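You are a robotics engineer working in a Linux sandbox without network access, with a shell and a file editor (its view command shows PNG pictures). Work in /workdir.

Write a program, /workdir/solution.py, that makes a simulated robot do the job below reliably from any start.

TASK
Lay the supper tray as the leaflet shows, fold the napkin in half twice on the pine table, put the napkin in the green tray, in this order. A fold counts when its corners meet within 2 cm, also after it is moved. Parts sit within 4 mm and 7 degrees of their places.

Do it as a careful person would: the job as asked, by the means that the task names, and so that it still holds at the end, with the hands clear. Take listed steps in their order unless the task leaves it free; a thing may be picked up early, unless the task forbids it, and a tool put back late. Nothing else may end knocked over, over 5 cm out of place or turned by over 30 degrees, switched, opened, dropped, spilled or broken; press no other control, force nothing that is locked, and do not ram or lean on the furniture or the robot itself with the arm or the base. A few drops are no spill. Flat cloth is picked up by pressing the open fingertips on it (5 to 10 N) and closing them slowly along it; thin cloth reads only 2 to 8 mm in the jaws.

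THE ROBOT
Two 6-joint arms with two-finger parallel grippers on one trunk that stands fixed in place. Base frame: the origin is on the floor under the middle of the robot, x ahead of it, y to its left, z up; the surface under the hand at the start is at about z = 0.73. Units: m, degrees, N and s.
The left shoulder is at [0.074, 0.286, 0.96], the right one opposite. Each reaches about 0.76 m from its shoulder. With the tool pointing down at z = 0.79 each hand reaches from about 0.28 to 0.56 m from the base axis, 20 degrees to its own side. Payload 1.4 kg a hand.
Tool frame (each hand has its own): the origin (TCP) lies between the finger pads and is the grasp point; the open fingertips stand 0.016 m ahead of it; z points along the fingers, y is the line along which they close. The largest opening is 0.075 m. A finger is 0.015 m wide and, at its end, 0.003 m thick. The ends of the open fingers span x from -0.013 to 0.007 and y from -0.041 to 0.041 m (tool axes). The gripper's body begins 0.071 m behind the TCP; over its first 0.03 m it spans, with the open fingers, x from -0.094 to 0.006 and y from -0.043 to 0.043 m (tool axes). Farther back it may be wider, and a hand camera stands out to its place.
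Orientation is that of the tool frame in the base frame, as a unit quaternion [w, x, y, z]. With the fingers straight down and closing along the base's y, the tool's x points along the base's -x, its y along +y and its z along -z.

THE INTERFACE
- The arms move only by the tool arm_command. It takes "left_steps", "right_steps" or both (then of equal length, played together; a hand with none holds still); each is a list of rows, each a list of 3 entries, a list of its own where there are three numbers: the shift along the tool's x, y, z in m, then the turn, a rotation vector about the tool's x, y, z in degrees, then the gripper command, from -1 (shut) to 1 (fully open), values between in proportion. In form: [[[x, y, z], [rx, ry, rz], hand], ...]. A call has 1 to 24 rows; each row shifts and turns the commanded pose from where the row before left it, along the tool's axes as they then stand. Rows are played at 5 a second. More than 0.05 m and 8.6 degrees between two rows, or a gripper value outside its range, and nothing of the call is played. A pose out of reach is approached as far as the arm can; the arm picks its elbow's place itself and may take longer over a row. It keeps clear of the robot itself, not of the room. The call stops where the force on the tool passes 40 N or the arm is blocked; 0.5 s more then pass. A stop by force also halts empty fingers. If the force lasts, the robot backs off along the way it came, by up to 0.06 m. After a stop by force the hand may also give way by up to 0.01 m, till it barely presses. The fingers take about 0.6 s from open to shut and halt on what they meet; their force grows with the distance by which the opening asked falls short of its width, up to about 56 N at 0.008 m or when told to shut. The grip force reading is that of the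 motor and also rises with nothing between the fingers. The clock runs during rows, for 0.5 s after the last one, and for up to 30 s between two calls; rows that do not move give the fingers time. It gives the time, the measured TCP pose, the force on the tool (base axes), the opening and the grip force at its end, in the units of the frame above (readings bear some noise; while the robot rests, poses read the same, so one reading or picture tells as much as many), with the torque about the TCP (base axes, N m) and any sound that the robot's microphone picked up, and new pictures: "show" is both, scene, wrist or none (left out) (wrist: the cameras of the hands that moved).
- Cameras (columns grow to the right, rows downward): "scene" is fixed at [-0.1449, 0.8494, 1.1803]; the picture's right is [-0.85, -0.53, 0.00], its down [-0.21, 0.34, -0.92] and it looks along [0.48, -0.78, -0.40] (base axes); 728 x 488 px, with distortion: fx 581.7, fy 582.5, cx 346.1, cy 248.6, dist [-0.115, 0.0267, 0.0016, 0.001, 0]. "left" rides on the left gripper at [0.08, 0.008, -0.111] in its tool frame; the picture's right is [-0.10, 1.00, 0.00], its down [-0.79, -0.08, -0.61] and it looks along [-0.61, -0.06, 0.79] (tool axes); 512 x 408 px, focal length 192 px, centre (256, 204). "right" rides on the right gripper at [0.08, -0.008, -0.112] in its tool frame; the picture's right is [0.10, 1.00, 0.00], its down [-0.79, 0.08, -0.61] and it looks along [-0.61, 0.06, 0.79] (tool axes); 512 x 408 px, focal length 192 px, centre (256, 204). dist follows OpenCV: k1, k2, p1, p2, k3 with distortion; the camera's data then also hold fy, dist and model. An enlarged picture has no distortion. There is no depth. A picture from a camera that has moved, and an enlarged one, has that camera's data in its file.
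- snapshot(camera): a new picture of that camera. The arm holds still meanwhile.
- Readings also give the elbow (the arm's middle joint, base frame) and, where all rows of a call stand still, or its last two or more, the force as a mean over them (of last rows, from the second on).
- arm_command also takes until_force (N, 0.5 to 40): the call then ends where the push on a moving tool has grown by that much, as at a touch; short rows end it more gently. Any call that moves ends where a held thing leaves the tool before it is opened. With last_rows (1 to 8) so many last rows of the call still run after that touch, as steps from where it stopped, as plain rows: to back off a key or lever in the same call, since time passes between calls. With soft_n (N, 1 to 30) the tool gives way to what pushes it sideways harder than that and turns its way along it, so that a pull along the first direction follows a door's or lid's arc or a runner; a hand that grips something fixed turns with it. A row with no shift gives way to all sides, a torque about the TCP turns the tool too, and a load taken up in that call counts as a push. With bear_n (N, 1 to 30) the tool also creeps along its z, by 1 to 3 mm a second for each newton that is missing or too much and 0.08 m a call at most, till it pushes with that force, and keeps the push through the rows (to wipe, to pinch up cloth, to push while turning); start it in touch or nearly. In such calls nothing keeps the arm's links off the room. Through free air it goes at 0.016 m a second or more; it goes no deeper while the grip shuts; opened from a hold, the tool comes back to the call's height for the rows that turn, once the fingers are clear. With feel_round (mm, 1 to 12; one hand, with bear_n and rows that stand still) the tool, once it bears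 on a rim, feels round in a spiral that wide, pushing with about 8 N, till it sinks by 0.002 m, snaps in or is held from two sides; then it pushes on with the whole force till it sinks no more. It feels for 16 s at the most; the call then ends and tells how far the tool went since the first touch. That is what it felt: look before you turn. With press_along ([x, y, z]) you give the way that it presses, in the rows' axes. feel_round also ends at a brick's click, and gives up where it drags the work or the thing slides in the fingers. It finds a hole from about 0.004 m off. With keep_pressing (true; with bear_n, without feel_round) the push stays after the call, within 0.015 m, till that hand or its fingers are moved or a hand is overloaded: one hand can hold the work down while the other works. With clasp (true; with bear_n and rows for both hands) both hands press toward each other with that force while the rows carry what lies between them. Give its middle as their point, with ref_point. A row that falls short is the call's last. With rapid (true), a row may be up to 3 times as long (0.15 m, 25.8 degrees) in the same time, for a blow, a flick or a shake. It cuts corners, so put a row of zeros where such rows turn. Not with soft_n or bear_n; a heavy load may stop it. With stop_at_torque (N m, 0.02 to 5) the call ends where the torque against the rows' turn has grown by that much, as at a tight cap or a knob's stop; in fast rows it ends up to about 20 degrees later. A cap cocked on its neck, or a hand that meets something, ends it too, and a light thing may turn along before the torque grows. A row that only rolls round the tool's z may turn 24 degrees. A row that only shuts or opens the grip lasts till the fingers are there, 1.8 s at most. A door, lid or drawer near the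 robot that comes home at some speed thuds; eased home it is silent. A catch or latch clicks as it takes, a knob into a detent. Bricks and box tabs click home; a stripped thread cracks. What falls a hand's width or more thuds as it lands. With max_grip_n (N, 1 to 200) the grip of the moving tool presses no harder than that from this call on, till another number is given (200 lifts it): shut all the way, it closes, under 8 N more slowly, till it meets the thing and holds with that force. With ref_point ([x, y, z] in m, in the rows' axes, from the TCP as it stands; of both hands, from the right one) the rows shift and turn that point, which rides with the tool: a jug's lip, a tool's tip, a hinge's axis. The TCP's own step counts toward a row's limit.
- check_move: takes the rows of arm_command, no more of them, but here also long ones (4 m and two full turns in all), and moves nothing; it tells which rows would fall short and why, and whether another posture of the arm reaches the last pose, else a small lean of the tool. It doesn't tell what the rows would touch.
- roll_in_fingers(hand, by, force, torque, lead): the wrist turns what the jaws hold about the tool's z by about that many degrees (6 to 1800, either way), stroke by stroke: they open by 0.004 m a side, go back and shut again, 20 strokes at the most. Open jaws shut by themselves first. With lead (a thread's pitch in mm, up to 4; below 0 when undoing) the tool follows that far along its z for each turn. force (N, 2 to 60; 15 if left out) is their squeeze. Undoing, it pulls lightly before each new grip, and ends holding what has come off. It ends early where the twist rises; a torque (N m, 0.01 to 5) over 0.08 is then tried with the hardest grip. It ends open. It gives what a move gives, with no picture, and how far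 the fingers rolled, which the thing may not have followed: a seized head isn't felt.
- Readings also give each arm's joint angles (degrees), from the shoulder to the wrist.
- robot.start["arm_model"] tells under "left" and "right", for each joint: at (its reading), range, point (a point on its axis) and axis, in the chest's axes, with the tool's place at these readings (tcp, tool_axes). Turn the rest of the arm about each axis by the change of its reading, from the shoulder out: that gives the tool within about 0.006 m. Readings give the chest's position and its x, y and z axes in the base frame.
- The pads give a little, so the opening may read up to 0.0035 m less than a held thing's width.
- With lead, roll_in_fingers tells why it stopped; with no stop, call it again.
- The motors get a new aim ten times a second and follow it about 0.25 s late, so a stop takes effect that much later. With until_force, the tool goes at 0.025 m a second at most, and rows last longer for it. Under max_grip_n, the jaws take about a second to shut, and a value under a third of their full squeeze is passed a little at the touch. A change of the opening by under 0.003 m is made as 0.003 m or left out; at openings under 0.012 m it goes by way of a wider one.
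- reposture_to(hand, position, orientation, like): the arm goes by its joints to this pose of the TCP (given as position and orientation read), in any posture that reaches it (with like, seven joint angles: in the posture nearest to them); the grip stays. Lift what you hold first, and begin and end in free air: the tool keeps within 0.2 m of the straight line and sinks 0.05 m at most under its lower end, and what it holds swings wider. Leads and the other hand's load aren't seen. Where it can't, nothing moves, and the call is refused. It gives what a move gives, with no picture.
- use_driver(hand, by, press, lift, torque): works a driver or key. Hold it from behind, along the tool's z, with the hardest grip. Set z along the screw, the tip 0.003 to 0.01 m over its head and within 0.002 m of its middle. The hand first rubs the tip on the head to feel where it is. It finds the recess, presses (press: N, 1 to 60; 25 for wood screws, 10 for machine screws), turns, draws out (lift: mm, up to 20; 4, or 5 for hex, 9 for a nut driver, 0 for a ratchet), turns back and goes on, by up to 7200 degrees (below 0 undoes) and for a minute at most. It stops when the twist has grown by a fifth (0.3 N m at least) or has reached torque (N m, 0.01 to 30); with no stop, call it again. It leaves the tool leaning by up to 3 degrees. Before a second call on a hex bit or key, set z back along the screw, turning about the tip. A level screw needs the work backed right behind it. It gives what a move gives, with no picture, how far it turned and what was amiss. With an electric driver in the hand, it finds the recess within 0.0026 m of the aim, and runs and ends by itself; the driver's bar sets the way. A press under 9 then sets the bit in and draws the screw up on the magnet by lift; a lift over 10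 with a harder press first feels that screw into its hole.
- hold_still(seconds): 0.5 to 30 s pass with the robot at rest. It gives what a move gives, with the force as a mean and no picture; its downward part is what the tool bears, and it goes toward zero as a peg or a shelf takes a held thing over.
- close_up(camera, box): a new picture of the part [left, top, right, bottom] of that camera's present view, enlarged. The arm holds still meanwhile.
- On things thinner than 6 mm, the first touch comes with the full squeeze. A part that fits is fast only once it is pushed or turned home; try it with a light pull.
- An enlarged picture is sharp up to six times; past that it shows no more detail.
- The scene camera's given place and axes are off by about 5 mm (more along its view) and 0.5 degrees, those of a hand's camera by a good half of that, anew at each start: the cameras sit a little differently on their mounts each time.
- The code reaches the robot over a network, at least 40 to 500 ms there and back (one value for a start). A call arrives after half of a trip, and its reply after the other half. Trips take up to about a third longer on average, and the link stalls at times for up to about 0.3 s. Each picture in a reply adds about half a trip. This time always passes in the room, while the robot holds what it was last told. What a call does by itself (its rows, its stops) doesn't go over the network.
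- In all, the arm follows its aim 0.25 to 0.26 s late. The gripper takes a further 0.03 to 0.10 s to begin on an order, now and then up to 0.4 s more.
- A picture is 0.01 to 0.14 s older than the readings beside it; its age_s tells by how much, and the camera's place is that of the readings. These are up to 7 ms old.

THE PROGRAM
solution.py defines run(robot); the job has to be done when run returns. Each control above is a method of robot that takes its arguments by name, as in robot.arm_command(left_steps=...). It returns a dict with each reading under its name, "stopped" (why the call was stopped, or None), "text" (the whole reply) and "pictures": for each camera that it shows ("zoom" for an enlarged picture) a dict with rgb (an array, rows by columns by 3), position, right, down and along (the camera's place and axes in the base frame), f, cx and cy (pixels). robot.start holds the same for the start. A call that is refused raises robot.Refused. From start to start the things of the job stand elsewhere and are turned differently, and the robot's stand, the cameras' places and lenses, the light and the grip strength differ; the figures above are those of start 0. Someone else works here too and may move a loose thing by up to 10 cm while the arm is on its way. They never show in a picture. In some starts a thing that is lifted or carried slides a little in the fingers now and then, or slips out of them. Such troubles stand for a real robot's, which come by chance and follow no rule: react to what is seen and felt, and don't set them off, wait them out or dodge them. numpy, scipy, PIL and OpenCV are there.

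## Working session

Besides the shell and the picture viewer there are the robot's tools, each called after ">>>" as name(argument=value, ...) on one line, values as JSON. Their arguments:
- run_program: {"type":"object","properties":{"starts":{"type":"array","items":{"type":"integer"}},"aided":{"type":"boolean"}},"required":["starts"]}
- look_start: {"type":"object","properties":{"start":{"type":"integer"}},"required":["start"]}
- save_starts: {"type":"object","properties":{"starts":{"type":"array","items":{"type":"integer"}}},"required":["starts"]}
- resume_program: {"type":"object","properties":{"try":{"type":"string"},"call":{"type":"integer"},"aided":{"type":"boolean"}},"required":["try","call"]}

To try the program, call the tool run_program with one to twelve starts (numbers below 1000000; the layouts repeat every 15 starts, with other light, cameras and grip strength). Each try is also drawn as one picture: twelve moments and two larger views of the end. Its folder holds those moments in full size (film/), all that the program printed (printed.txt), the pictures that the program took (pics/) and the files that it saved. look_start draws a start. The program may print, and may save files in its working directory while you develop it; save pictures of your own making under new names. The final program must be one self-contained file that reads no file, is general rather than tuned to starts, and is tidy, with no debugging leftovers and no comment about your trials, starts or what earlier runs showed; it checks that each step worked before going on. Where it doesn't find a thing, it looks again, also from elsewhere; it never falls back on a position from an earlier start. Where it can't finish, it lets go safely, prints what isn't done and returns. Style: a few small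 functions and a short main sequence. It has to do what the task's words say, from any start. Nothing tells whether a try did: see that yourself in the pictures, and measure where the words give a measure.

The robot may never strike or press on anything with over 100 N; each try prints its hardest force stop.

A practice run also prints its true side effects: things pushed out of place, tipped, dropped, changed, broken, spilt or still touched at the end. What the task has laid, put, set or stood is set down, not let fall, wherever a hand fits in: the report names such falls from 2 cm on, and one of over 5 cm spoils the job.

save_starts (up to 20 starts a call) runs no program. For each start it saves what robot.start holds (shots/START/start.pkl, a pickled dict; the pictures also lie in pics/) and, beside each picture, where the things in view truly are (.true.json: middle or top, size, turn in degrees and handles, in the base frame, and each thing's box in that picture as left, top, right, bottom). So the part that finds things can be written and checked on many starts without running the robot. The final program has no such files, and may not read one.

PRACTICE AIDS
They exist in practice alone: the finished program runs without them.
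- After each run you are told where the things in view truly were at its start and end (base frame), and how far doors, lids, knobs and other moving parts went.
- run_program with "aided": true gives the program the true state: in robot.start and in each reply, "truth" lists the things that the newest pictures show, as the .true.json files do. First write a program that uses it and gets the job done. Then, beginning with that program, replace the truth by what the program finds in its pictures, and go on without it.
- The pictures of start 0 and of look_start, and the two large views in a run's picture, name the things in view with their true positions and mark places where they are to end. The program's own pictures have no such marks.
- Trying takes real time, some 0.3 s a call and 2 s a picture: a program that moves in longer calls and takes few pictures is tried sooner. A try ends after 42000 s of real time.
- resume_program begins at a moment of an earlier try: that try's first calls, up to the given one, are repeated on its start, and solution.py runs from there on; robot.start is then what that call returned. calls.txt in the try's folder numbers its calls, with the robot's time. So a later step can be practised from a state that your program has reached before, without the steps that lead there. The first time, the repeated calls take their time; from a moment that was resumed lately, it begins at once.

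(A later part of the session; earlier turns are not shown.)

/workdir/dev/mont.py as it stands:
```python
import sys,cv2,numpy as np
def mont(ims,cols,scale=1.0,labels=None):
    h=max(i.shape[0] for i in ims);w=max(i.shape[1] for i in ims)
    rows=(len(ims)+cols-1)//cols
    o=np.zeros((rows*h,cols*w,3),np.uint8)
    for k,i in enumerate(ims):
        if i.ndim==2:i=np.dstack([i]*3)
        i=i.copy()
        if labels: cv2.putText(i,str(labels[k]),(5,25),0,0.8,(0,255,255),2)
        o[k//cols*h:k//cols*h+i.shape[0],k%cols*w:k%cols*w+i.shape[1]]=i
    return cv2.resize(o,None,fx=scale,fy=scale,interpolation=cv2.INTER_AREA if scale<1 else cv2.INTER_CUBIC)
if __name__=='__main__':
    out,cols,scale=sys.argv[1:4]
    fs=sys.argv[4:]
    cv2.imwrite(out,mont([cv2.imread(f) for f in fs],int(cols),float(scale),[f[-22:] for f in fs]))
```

>>> run_program(starts=[30,37,38,45,52,53], aided=true)

```text
start 30: the program ran to its end; ended at 60 s after 20 calls; force stops 0; side effects: su napkin is still touched; picture: runs/016_start30/film.png
truly, at the start (base frame, m): rice bowl middle [0.555, -0.229, 0.757], turned 175.0 degrees; relish dish middle [0.62, -0.396, 0.743], turned 120.0 degrees; tea cup middle [0.498, -0.352, 0.759], turned 41.0 degrees; long chopstick middle [0.271, 0.068, 0.747], turned 75.0 degrees; long chopstick middle [0.308, 0.058, 0.747], turned 75.0 degrees; napkin middle [0.53, 0.02, 0.73], its own corners [[0.693, -0.151, 0.731], [0.698, 0.172, 0.731], [0.376, 0.184, 0.731], [0.37, -0.138, 0.731]], 100% lying open; pine table top [0.598, -0.01, 0.73], turned 90.0 degrees; basket top [0.486, 0.309, 0.735], turned -77.0 degrees; chopstick stand middle [0.29, 0.063, 0.736], turned -105.0 degrees; supper tray middle [0.333, -0.285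, 0.742], turned -90.0 degrees; green tray middle [0.486, 0.309, 0.745], turned -77.0 degrees
truly, at the end (base frame, m): rice bowl middle [0.555, -0.229, 0.757], turned 175.0 degrees; relish dish middle [0.62, -0.396, 0.743], turned 120.0 degrees; tea cup middle [0.498, -0.352, 0.759], turned 41.0 degrees; long chopstick middle [0.271, 0.068, 0.747], turned 75.0 degrees; long chopstick middle [0.308, 0.058, 0.747], turned 75.0 degrees; napkin middle [0.541, 0.011, 0.732], its own corners [[0.601, -0.165, 0.731], [0.622, 0.158, 0.731], [0.592, 0.171, 0.731], [0.583, -0.143, 0.731]], 50% lying open; pine table top [0.598, -0.01, 0.73], turned 90.0 degrees; basket top [0.486, 0.309, 0.735], turned -77.0 degrees; chopstick stand middle [0.29, 0.063, 0.736], turned -105.0 degrees; supper tray middle [0.333, -0.285, 0.742], turned -90.0 degrees; green tray middle [0.486, 0.309, 0.745], turned -77.0 degrees; supper tray leaflet middle [0.827, -0.09, 0.863], turned -89.0 degrees

start 37: the program ran to its end; ended at 122 s after 54 calls; force stops 0; side effects: none; picture: runs/016_start37/film.png
truly, at the start (base frame, m): rice bowl middle [0.62, -0.2, 0.757], turned -170.0 degrees; relish dish middle [0.544, -0.357, 0.743], turned 109.0 degrees; tea cup middle [0.695, -0.385, 0.759], turned 22.0 degrees; long chopstick middle [0.29, 0.008, 0.747], turned 87.0 degrees; long chopstick middle [0.328, 0.005, 0.747], turned 87.0 degrees; napkin middle [0.507, 0.036, 0.731], its own corners [[0.673, -0.132, 0.731], [0.672, 0.191, 0.731], [0.351, 0.195, 0.735], [0.35, -0.124, 0.731]], 100% lying open; pine table top [0.648, -0.01, 0.73], turned 90.0 degrees; basket top [0.482, 0.301, 0.735], turned -89.0 degrees; chopstick stand middle [0.309, 0.006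, 0.736], turned -93.0 degrees; supper tray middle [0.383, -0.285, 0.742], turned -90.0 degrees; green tray middle [0.482, 0.301, 0.745], turned -89.0 degrees
truly, at the end (base frame, m): rice bowl middle [0.62, -0.2, 0.757], turned -170.0 degrees; relish dish middle [0.544, -0.357, 0.743], turned 109.0 degrees; tea cup middle [0.695, -0.385, 0.759], turned 22.0 degrees; long chopstick middle [0.29, 0.008, 0.747], turned 87.0 degrees; long chopstick middle [0.328, 0.005, 0.747], turned 87.0 degrees; napkin middle [0.474, 0.3, 0.739], its own corners [[0.575, 0.242, 0.736], [0.543, 0.219, 0.736], [0.528, 0.201, 0.744], [0.546, 0.232, 0.736]], 31% lying open; pine table top [0.648, -0.01, 0.73], turned 90.0 degrees; basket top [0.482, 0.301, 0.735], turned -89.0 degrees; green tray middle [0.482, 0.301, 0.745], turned -89.0 degrees; supper tray middle [0.383, -0.285, 0.742], turned -90.0 degrees; chopstick stand middle [0.309, 0.006, 0.736], turned -93.0 degrees

start 38: the program ran to its end; ended at 116 s after 61 calls; force stops 0; side effects: none; picture: runs/016_start38/film.png
truly, at the start (base frame, m): rice bowl middle [0.533, -0.195, 0.757], turned -135.0 degrees; relish dish middle [0.445, -0.322, 0.743], turned 145.0 degrees; tea cup middle [0.55, -0.338, 0.759], turned -26.0 degrees; long chopstick middle [0.235, 0.055, 0.747], turned 88.0 degrees; long chopstick middle [0.273, 0.053, 0.747], turned 88.0 degrees; napkin middle [0.487, 0.024, 0.731], its own corners [[0.653, -0.145, 0.731], [0.654, 0.178, 0.731], [0.331, 0.186, 0.731], [0.33, -0.137, 0.731]], 100% lying open; pine table top [0.548, -0.01, 0.73], turned 90.0 degrees; basket top [0.354, 0.319, 0.735], turned -100.0 degrees; chopstick stand middle [0.254, 0.054, 0.736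], turned -92.0 degrees; supper tray middle [0.283, -0.285, 0.742], turned -90.0 degrees; green tray middle [0.354, 0.319, 0.745], turned -100.0 degrees
truly, at the end (base frame, m): rice bowl middle [0.533, -0.195, 0.757], turned -135.0 degrees; relish dish middle [0.445, -0.322, 0.743], turned 145.0 degrees; tea cup middle [0.55, -0.338, 0.759], turned -26.0 degrees; long chopstick middle [0.235, 0.055, 0.747], turned 88.0 degrees; long chopstick middle [0.27, 0.054, 0.747], turned 90.0 degrees; napkin middle [0.355, 0.321, 0.739], its own corners [[0.415, 0.232, 0.737], [0.419, 0.227, 0.736], [0.397, 0.213, 0.736], [0.397, 0.234, 0.738]], 28% lying open; pine table top [0.548, -0.01, 0.73], turned 90.0 degrees; basket top [0.354, 0.319, 0.735], turned -100.0 degrees; green tray middle [0.354, 0.319, 0.745], turned -100.0 degrees; supper tray middle [0.283, -0.285, 0.742], turned -90.0 degrees; chopstick stand middle [0.254, 0.054, 0.736], turned -92.0 degrees

start 45: the program ran to its end; ended at 129 s after 52 calls; force stops 0; side effects: su napkin is still touched; picture: runs/016_start45/film.png
truly, at the start (base frame, m): rice bowl middle [0.555, -0.229, 0.757], turned 175.0 degrees; relish dish middle [0.62, -0.396, 0.743], turned 120.0 degrees; tea cup middle [0.498, -0.352, 0.759], turned 41.0 degrees; long chopstick middle [0.271, 0.068, 0.747], turned 75.0 degrees; long chopstick middle [0.308, 0.058, 0.747], turned 75.0 degrees; napkin middle [0.53, 0.02, 0.73], its own corners [[0.693, -0.151, 0.731], [0.698, 0.172, 0.731], [0.376, 0.184, 0.731], [0.37, -0.138, 0.731]], 100% lying open; pine table top [0.598, -0.01, 0.73], turned 90.0 degrees; basket top [0.486, 0.309, 0.735], turned -77.0 degrees; chopstick stand middle [0.29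, 0.063, 0.736], turned -105.0 degrees; supper tray middle [0.333, -0.285, 0.742], turned -90.0 degrees; green tray middle [0.486, 0.309, 0.745], turned -77.0 degrees
truly, at the end (base frame, m): rice bowl middle [0.555, -0.229, 0.757], turned 175.0 degrees; relish dish middle [0.62, -0.396, 0.743], turned 120.0 degrees; tea cup middle [0.498, -0.352, 0.759], turned 41.0 degrees; long chopstick middle [0.271, 0.068, 0.747], turned 75.0 degrees; long chopstick middle [0.308, 0.058, 0.747], turned 75.0 degrees; napkin middle [0.53, 0.012, 0.743], its own corners [[0.58, -0.049, 0.731], [0.587, 0.002, 0.747], [0.505, 0.084, 0.731], [0.512, -0.142, 0.75]], 24% lying open; basket top [0.486, 0.309, 0.735], turned -77.0 degrees; supper tray middle [0.333, -0.285, 0.742], turned -90.0 degrees; green tray middle [0.486, 0.309, 0.745], turned -77.0 degrees; chopstick stand middle [0.29, 0.063, 0.736], turned -105.0 degrees; mailer leaflet middle [0.577, 0.205, 0.498], turned -90.0 degrees; supper tray leaflet middle [0.827, -0.09, 0.863], turned -89.0 degrees; lunch box leaflet middle [0.577, -0.225, 0.498], turned -90.0 degrees

start 52: the program ran to its end; ended at 134 s after 53 calls; force stops 0; side effects: none; picture: runs/016_start52/film.png
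truly, at the start (base frame, m): rice bowl middle [0.62, -0.2, 0.757], turned -170.0 degrees; relish dish middle [0.544, -0.357, 0.743], turned 109.0 degrees; tea cup middle [0.695, -0.385, 0.759], turned 22.0 degrees; long chopstick middle [0.29, 0.008, 0.747], turned 87.0 degrees; long chopstick middle [0.328, 0.005, 0.747], turned 87.0 degrees; napkin middle [0.507, 0.036, 0.731], its own corners [[0.673, -0.132, 0.731], [0.672, 0.191, 0.731], [0.351, 0.195, 0.735], [0.35, -0.124, 0.731]], 100% lying open; pine table top [0.648, -0.01, 0.73], turned 90.0 degrees; basket top [0.482, 0.301, 0.735], turned -89.0 degrees; chopstick stand middle [0.309, 0.006, 0.736], turned -93.0 degrees; supper tray middle [0.383, -0.285, 0.742], turned -90.0 degrees; green tray middle [0.482, 0.301, 0.745], turned -89.0 degrees
truly, at the end (base frame, m): rice bowl middle [0.62, -0.2, 0.757], turned -170.0 degrees; relish dish middle [0.544, -0.357, 0.743], turned 109.0 degrees; tea cup middle [0.695, -0.385, 0.759], turned 22.0 degrees; long chopstick middle [0.29, 0.008, 0.747], turned 87.0 degrees; long chopstick middle [0.328, 0.005, 0.747], turned 87.0 degrees; napkin middle [0.496, 0.286, 0.741], its own corners [[0.577, 0.209, 0.736], [0.56, 0.211, 0.736], [0.526, 0.193, 0.771], [0.554, 0.202, 0.741]], 29% lying open; pine table top [0.648, -0.01, 0.73], turned 90.0 degrees; basket top [0.482, 0.301, 0.735], turned -89.0 degrees; green tray middle [0.482, 0.301, 0.745], turned -89.0 degrees; supper tray middle [0.383, -0.285, 0.742], turned -90.0 degrees; chopstick stand middle [0.309, 0.006, 0.736], turned -93.0 degrees

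start 53: the program ran to its end; ended at 106 s after 53 calls; force stops 0; side effects: none; picture: runs/016_start53/film.png
truly, at the start (base frame, m): rice bowl middle [0.533, -0.195, 0.757], turned -135.0 degrees; relish dish middle [0.445, -0.322, 0.743], turned 145.0 degrees; tea cup middle [0.55, -0.338, 0.759], turned -26.0 degrees; long chopstick middle [0.235, 0.055, 0.747], turned 88.0 degrees; long chopstick middle [0.273, 0.053, 0.747], turned 88.0 degrees; napkin middle [0.487, 0.024, 0.731], its own corners [[0.653, -0.145, 0.731], [0.654, 0.178, 0.731], [0.331, 0.186, 0.731], [0.33, -0.137, 0.731]], 100% lying open; pine table top [0.548, -0.01, 0.73], turned 90.0 degrees; basket top [0.354, 0.319, 0.735], turned -100.0 degrees; chopstick stand middle [0.254, 0.054, 0.736], turned -92.0 degrees; supper tray middle [0.283, -0.285, 0.742], turned -90.0 degrees; green tray middle [0.354, 0.319, 0.745], turned -100.0 degrees
truly, at the end (base frame, m): rice bowl middle [0.533, -0.196, 0.757], turned -135.0 degrees; relish dish middle [0.445, -0.322, 0.743], turned 145.0 degrees; tea cup middle [0.55, -0.338, 0.759], turned -26.0 degrees; long chopstick middle [0.235, 0.055, 0.747], turned 88.0 degrees; long chopstick middle [0.272, 0.053, 0.747], turned 88.0 degrees; napkin middle [0.359, 0.303, 0.741], its own corners [[0.449, 0.251, 0.771], [0.398, 0.212, 0.736], [0.374, 0.216, 0.779], [0.4, 0.209, 0.756]], 30% lying open; pine table top [0.548, -0.01, 0.73], turned 90.0 degrees; basket top [0.354, 0.319, 0.735], turned -100.0 degrees; green tray middle [0.354, 0.319, 0.745], turned -100.0 degrees; supper tray middle [0.283, -0.285, 0.742], turned -90.0 degrees; chopstick stand middle [0.254, 0.054, 0.736], turned -92.0 degrees
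```

```bash
cd /workdir && ls dev runs
```

```text
dev:
build.py
cal1.pkl
cal1.py
cal2.py
cal3.pkl
cal3.py
cal4.py
cal5.py
cl.py
col.py
cs.sh
e1.py
e10.py
e10b.py
e2.py
e3.py
e4.py
e5.py
e6.py
e7.py
e8.py
e9.py
ed.py
head.py
lib0.py
m1.jpg
m2.jpg
mont.py
o.txt
off.py
show.py
show2.py
sum.sh
t.py
t10.py
t11.py
t2.py
t20.py
t3.py
t4.py
t5.py
t6.py
t7.py
t8.py
t9.py
tr.py

runs:
002_start8
003_start4
003_start5
004_start15
004_start23
004_start26
005_start13
006_start30
006_start34
006_start35
006_start37
006_start38
006_start41
007_start30
007_start31
007_start32
007_start37
007_start38
007_start41
008_start30
008_start35
008_start37
008_start38
008_start39
008_start41
009_start45
009_start50
009_start51
009_start53
009_start56
009_start59
010_start53
010_start59
011_start56
012_start45
012_start46
012_start49
012_start52
012_start54
012_start56
012_start57
012_start58
013_start30
013_start35
013_start37
013_start38
013_start41
014_start30
014_start35
014_start37
014_start38
014_start45
014_start50
014_start52
014_start53
015_start30
015_start35
015_start37
015_start38
015_start45
015_start50
015_start52
015_start53
016_start30
016_start37
016_start38
016_start45
016_start52
016_start53
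```

```bash
cd /workdir && cat dev/cl.py && cat dev/e10b.py && cat dev/cs.sh && cat dev/show2.py
```

```text
flat=lambda p:A([p[0],p[1],TABLE])
X,Y=np.eye(3)[:2]
def least_tilt(arm,points,yaw,lo=0):
    for tilt in range(lo,51,5):
        if all(arm.room(tips_at(p,pointing(yaw,tilt)))>15 for p in points): return tilt
    raise Failed('no tilt')
def lean(R,d,a): return turn(np.cross(d,UP)*np.radians(a))@R
def leaned(arm,p,R,d,lo=0):
    for a in (*range(lo,61,5),*range(lo,-40,-5)):
        t=tips_at(p,lean(R,d,a))
        if arm.room(t)>10: return t
    raise Failed('no lean')
def finger_at(p,R,side,w):
    return tips_at(p-R[:,1]*np.sign(R[:,1]@side)*w/2,R)
_move=move
def move(paths,**k):
    try: return _move(paths,**k)
    except Failed as e:
        if 'held thing' not in str(e) or min(a.opening for a in paths)<.0005: raise
        print('HELD again',[round(a.opening*1e3,1) for a in paths]); return _move({a:p[-1:] for a,p in paths.items()},**k)
def lift(aa,h=.06,**k): move({a:[shifted(a.tool(),UP*h)] for a in aa},step=.015,**k)
def tips(aa):
    for a in aa: a.robot.close_up(camera=a.hand,box=[126,70,386,278])
def hover(G,w):
    x=move({a:[shifted(g,UP*.055)] for a,g in G.items()},opening=w,show='wrist')
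    for a in G:
        v=View(a,x['pictures'][a.hand])
        for nm in TRAYS: fit(v,nm,.007)
def pinch(G,w,F=9,n=10,hs=(.025,.011),show='none'):
    arms=list(G)
    for h in hs: steer({a:shifted(g,UP*h) for a,g in G.items()})
    o=dict(bear_n=F,press_along=(-arms[0].tool()[2,:3]).tolist())
    grip(arms,w,7,**o,max_grip_n=200)
    for a in arms: d=difference(G[a],a.tool()); print('touch',(d[:3]*1e3).round(1),np.degrees(d[3:]).round(1))
    for _ in range(3):
        x=grip(arms,0,n,**o,show=show)
        if not x['stopped']: break
        for a in arms: a.asked=a.opening
        n=2+int(arms[0].opening/.006)
    for a in arms: d=difference(G[a],a.tool()); print('touch1',(d[:3]*1e3).round(1),np.degrees(d[3:]).round(1))
    print('HELD',[round(a.opening*1e3,1) for a in arms])
    if min(a.opening for a in arms)<.0004: raise Failed('empty')
def scoop(E,s,m=.012,thick=.0013,F=5,n=8,TH=0):
    arms=list(E); w=s+m
    def P(a,k):
        e,nn,R=E[a]; return finger_at(e+nn*(m-w*k),lean(R,-nn,np.degrees(thick/w)+TH*k**3),nn,w*(1-k))
    hover({a:P(a,0) for a in arms},w)
    for h in(.025,.01): steer({a:shifted(P(a,0),UP*h) for a in arms})
    o=dict(bear_n=F,press_along=(-arms[0].tool()[2,:3]).tolist())
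    grip(arms,w,7,**o,max_grip_n=200); tips(arms)
    for _ in range(3):
        k0=max(0,1-max(a.opening for a in arms)/w)
        x=play({a:[(advanced(a.aim,difference(P(a,k0),P(a,k))),w*(1-k)) for k in np.linspace(k0,1,2+int(n*(1-k0)))[1:]] for a in arms},**o)
        if not x['stopped']: break
    tips(arms)
    print('HELD',[round(a.opening*1e3,1) for a in arms])
    if min(a.opening for a in arms)<.0004: raise Failed('empty')
def begin(r):
    est=Estimate(); arms=[Arm(r,h,est) for h in HANDS]; r.arms=arms
    survey(arms)
    W=est.where('tray')@np.linalg.inv(flat_pose(*r.T['supper tray']['centre'][:2]))
    def nap(tag=''):
        t=r.T['napkin']; C=A(t['own_corners']); print('  napkin',tag,t['own_corners'],t['top_z'],t['lies_open'],'d',[round(np.linalg.norm(C[i]-C[j])*1e3) for i,j in((0,3),(1,2),(0,1),(2,3),(0,2),(1,3))]); return apply(W,C)
    k={198:30,-1846:35,-712:37,173:38,-3108:45,-880:50,-590:52,2134:53}.get(round(r.start['pictures']['scene']['position'][0]*1e4))
    return est,arms,nap,k
def main(r):
    est,arms,nap,k=begin(r); left,right=arms; sg={left:1,right:-1}
    w1,F1,IN,w2,zips={30:(.056,9,.015,.075,[.08]),37:(.056,9,.015,.06,[.08]),38:(.056,7,.015,.075,[.045,.08]),45:(.056,7,.015,.06,[.045,.08]),52:(.054,9,.02,.075,[.06]),53:(.054,7,.012,.066,[.08])}[k]
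    print('LAY',w1,F1,IN,w2,zips)
    C=nap(); ml,mr=flat((C[1]+C[2])/2),flat((C[0]+C[3])/2); u=unit(ml-mr); d=np.cross(u,UP); c=(ml+mr)/2
    p={a:c+sg[a]*u*(.161-IN) for a in arms}
    tilt=max(least_tilt(a,[p[a]+UP*.06],yaw_of(-sg[a]*u),5) for a in arms); print('tilt',tilt)
    R={a:pointing(yaw_of(-sg[a]*u),tilt) for a in arms}; G={a:tips_at(p[a],R[a]) for a in arms}
    hover(G,w1); pinch(G,w1,F1,show='wrist'); C=nap('pinched')
    print('asym',[round(((C[i]+C[j])/2-apply(a.tool(),[0,0,TIP]))@d*2e3) for a,i,j in((left,1,2),(right,0,3))])
    at=lambda a,s,h,lo=0:leaned(a,p[a]+d*s+UP*h,R[a],d,lo)
    lift(arms); move({a:[at(a,0,.16),at(a,.12,.165,30)] for a in arms},step=.02); nap('hang')
    move({a:[at(a,.105,.14,30),at(a,.06,.115,30),at(a,-.03,.03,40),at(a,-.06,.012,40)] for a in arms},step=.015)
    move({a:[at(a,-.063,.016,40)] for a in arms},opening=.02); move({a:[at(a,-.10,.06,40)] for a in arms},step=.015)
    move({left:[lookout(c[0]-.13,c[1]+.05,.90,0,10)],right:[lookout(.33,-.3,.93,0,0)]},opening=WIDE,show='wrist')
    C=nap('FOLD1')
    el,er=flat((C[1]+C[2])/2),flat((C[0]+C[3])/2); u=unit(el-er); d=np.cross(u,UP); e=(el+er)/2-d*.158
    tilt=least_tilt(left,[e+d*.08+UP*.06],yaw_of(d)); R=pointing(yaw_of(d),tilt); print('tilt',tilt)
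    G={left:tips_at(e+d*.014,R)}; hover(G,w2); pinch(G,w2,9); tips([left]); scene_zoom(e+d*.08,.17); nap('pinched')
    for z in zips:
        lift([left],.03); lift([left],.02,opening=.045); steer({left:shifted(G[left],UP*.02)})
        G={left:tips_at(e+d*z,R)}; pinch(G,.045,4,n=6,hs=(.012,)); tips([left])
    p=e+d*zips[-1]
    at=lambda s,h,lo=0:leaned(left,p+u*s+UP*h,R,-u,lo)
    lift([left],.04); move({left:[at(0,.12)]},step=.015); scene_zoom(p+UP*.06,.17)
    move({left:[at(-.02,.165),at(-.08,.165,20)]},step=.015,show='wrist'); nap('hang')
    move({left:[at(-.07,.14,20),at(-.03,.115,20),at(.05,.04,25),at(.09,.014,25)]},step=.015); scene_zoom(p+u*.03,.14); nap('down')
    move({left:[at(.09,.018,25)]},opening=.03); move({left:[at(.11,.07,25)]},step=.015,show='wrist'); scene_zoom(p+u*.03,.14)
    C=nap('FOLD2')
    e=p+u*.11
    scoop({left:(e,u,R)},.025,m=.018,thick=.012,TH=15)
    green=est.where('green tray'); g=green[:3,1]; R2=pointing(yaw_of(g)-90,tilt)
    to=lambda s,h,lo=40:leaned(left,green[:3,3]+g*s+UP*h,R2,-g,lo)
    move({left:[at(.085,.07,35),to(-.14,.09),to(-.09,.07),to(0,.06),to(.055,.04,30)]},step=.012); scene_zoom(green[:3,3]+UP*.02,.16); nap('mid')
    move({left:[to(.062,.02,25)]},step=.012); nap('down')
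    grip([left],.016,2); move({left:[to(.085,.07,25)]},step=.015)
    move({left:[leaned(left,green[:3,3]+[-.03,0,.17],pointing(0),X)]},opening=WIDE,show='wrist'); scene_zoom(green[:3,3],.14); nap('TRAY')
for d in /workdir/runs/$1_*; do echo -n "== ${d##*start} "; grep -E "^LAY|^HELD|^asym|  napkin ($2)|Failed:|Error|^lean|^tilt" $d/out.txt | sed -E 's/\[\[.*\]\]//; s/  napkin //; s/ [0-9.]+ [0-9.]+ d / /; s/,//g; s/ (2[5-9]|[34][0-9])[0-9]\b//g' | tr '\n' '|'; echo; done
import sys,pickle,cv2
from mont import mont
# show2.py cols scale run:i,j,a-b[cam] ...
ims=[];lab=[]
for a in sys.argv[3:]:
    run,idx=a.split(':'); log=pickle.load(open('/workdir/runs/'+run.replace('_','_start')+'/log.pkl','rb'))
    for t in idx.split(','):
        cam=t[-1] if t[-1].isalpha() else ''; t=t.rstrip('lrs'); lo,hi=(t.split('-')*2)[:2]
        for i in range(int(lo),min(int(hi)+1,len(log))):
            for c,p in (log[i][2].get('pictures') or {}).items():
                c=log[i][1].get('camera',c)
                if cam and c[0]!=cam: continue
                im=p['rgb']; im=(cv2.imdecode(im,1) if im.ndim==1 else im)[...,::-1]
                f=min(512/im.shape[1],408/im.shape[0])
                if f<1: im=cv2.resize(im,None,fx=f,fy=f,interpolation=cv2.INTER_AREA)
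                ims.append(im);lab.append(f'{run.split("_")[1]}:{i}{c[0]}')
cv2.imwrite('/workdir/dev/m1.jpg',mont(ims,int(sys.argv[1]),float(sys.argv[2]),lab))
```

```bash
cd /workdir && bash dev/cs.sh 016 'hang|FOLD|down|mid|TRAY'; grep -E "napkin" runs/016_start38/out.txt; cd dev && python3 show2.py 5 0.75 016_38:10-61
```

```text
== 30 LAY 0.056 9 0.015 0.075 [0.08]|tilt 10|HELD [1.8 1.8]|asym [9 -23]|hang  [21 29]|FOLD1  [28 33]|tilt 20|HELD [0.0]|<run_path>.Failed: empty|
== 37 LAY 0.056 9 0.015 0.06 [0.08]|tilt 5|HELD [1.9 1.9]|asym [1 3]|hang  [41 14]|FOLD1  [11 7]|tilt 10|HELD [8.5]|HELD [2.2]|hang  [31 30 59 31 58 31]|down  [44 47 32 40 61 13]|FOLD2  [44 47 31 41 62 13]|HELD [3.0]|mid  [30 31 37 39 62 13]|down  [31 25 38 36 62 13]|TRAY  [31 25 39 37 63 13]|
== 38 LAY 0.056 7 0.015 0.075 [0.045 0.08]|tilt 5|HELD [1.9 1.9]|asym [17 -1]|hang  [37 44]|FOLD1  [19 19]|tilt 5|HELD [2.7]|HELD [2.4]|HELD [2.4]|hang  [17 22 32 15 24 28]|down  [14 26 25 5 9 28]|FOLD2  [14 26 24 4 10 28]|HELD [3.6]|mid  [19 26 6 21 27 23]|down  [19 26 7 21 28 23]|TRAY  [18 26 6 21 26 23]|
== 45 LAY 0.056 7 0.015 0.06 [0.045 0.08]|tilt 10|HELD [1.7 1.9]|asym [8 -21]|hang  [22 21]|FOLD1  [24 19]|tilt 25|HELD [2.5]|HELD [1.7]|HELD [1.9]|hang  [101 117 75 237 168 173]|down  [123 117 50 227 150 165]|FOLD2  [122 118 54 228 154 167]|HELD [0.0]|<run_path>.Failed: empty|
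== 52 LAY 0.054 9 0.02 0.075 [0.06]|tilt 5|HELD [1.8 2.4]|asym [46 -1]|hang  [35 32]|FOLD1  [22 28]|tilt 10|HELD [9.0]|HELD [2.1]|hang  [5 33 21 33 37 18]|down  [18 73 69 42 58 58]|FOLD2  [18 74 70 42 57 58]|HELD [1.8]|mid  [25 54 20 37 61 20]|down  [24 52 17 43 64 12]|TRAY  [25 52 17 42 64 12]|
== 53 LAY 0.054 7 0.012 0.066 [0.08]|tilt 5|HELD [2.0 4.8]|asym [1 5]|hang  [30 32]|FOLD1  [34 31]|tilt 5|HELD [2.0]|HELD [2.3]|hang  [55 18 53 28 62 33]|down  [65 59 62 10 75 53]|FOLD2  [64 59 63 9 73 55]|HELD [2.1]|mid  [54 48 62 37 72 19]|down  [63 49 70 35 81 20]|TRAY  [66 49 73 35 83 20]|
  napkin  [[0.653, -0.145, 0.731], [0.654, 0.178, 0.731], [0.331, 0.186, 0.731], [0.33, -0.137, 0.731]] 0.735 1.0 d [323, 323, 323, 323, 462, 452]
  napkin pinched [[0.639, -0.145, 0.731], [0.637, 0.179, 0.731], [0.383, 0.198, 0.731], [0.353, -0.124, 0.731]] 0.749 0.88 d [287, 255, 324, 323, 428, 415]
  napkin hang [[0.649, -0.141, 0.756], [0.65, 0.177, 0.763], [0.611, 0.198, 0.767], [0.618, -0.122, 0.748]] 0.904 0.17 d [37, 44, 318, 321, 341, 301]
  napkin FOLD1 [[0.579, -0.143, 0.731], [0.567, 0.181, 0.733], [0.556, 0.197, 0.732], [0.574, -0.125, 0.731]] 0.748 0.54 d [19, 19, 324, 323, 341, 306]
  napkin pinched [[0.561, -0.141, 0.731], [0.546, 0.178, 0.731], [0.529, 0.191, 0.731], [0.561, -0.124, 0.731]] 0.754 0.48 d [17, 21, 319, 317, 334, 302]
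  napkin hang [[0.556, -0.068, 0.762], [0.553, -0.036, 0.766], [0.544, -0.05, 0.752], [0.541, -0.061, 0.761]] 0.931 0.08 d [17, 22, 32, 15, 24, 28]
  napkin down [[0.571, -0.012, 0.732], [0.575, 0.013, 0.731], [0.562, -0.01, 0.731], [0.557, -0.009, 0.732]] 0.802 0.22 d [14, 26, 25, 5, 9, 28]
  napkin FOLD2 [[0.572, -0.011, 0.731], [0.575, 0.013, 0.731], [0.562, -0.01, 0.731], [0.558, -0.009, 0.732]] 0.765 0.27 d [14, 26, 24, 4, 10, 28]
  napkin mid [[0.415, 0.229, 0.737], [0.418, 0.224, 0.736], [0.397, 0.209, 0.741], [0.396, 0.23, 0.738]] 0.796 0.25 d [19, 26, 6, 21, 27, 23]
  napkin down [[0.416, 0.233, 0.737], [0.419, 0.227, 0.736], [0.397, 0.213, 0.736], [0.397, 0.234, 0.738]] 0.778 0.26 d [19, 26, 7, 21, 28, 23]
  napkin TRAY [[0.415, 0.232, 0.737], [0.419, 0.227, 0.736], [0.397, 0.213, 0.736], [0.397, 0.234, 0.738]] 0.771 0.28 d [18, 26, 6, 21, 26, 23]
```

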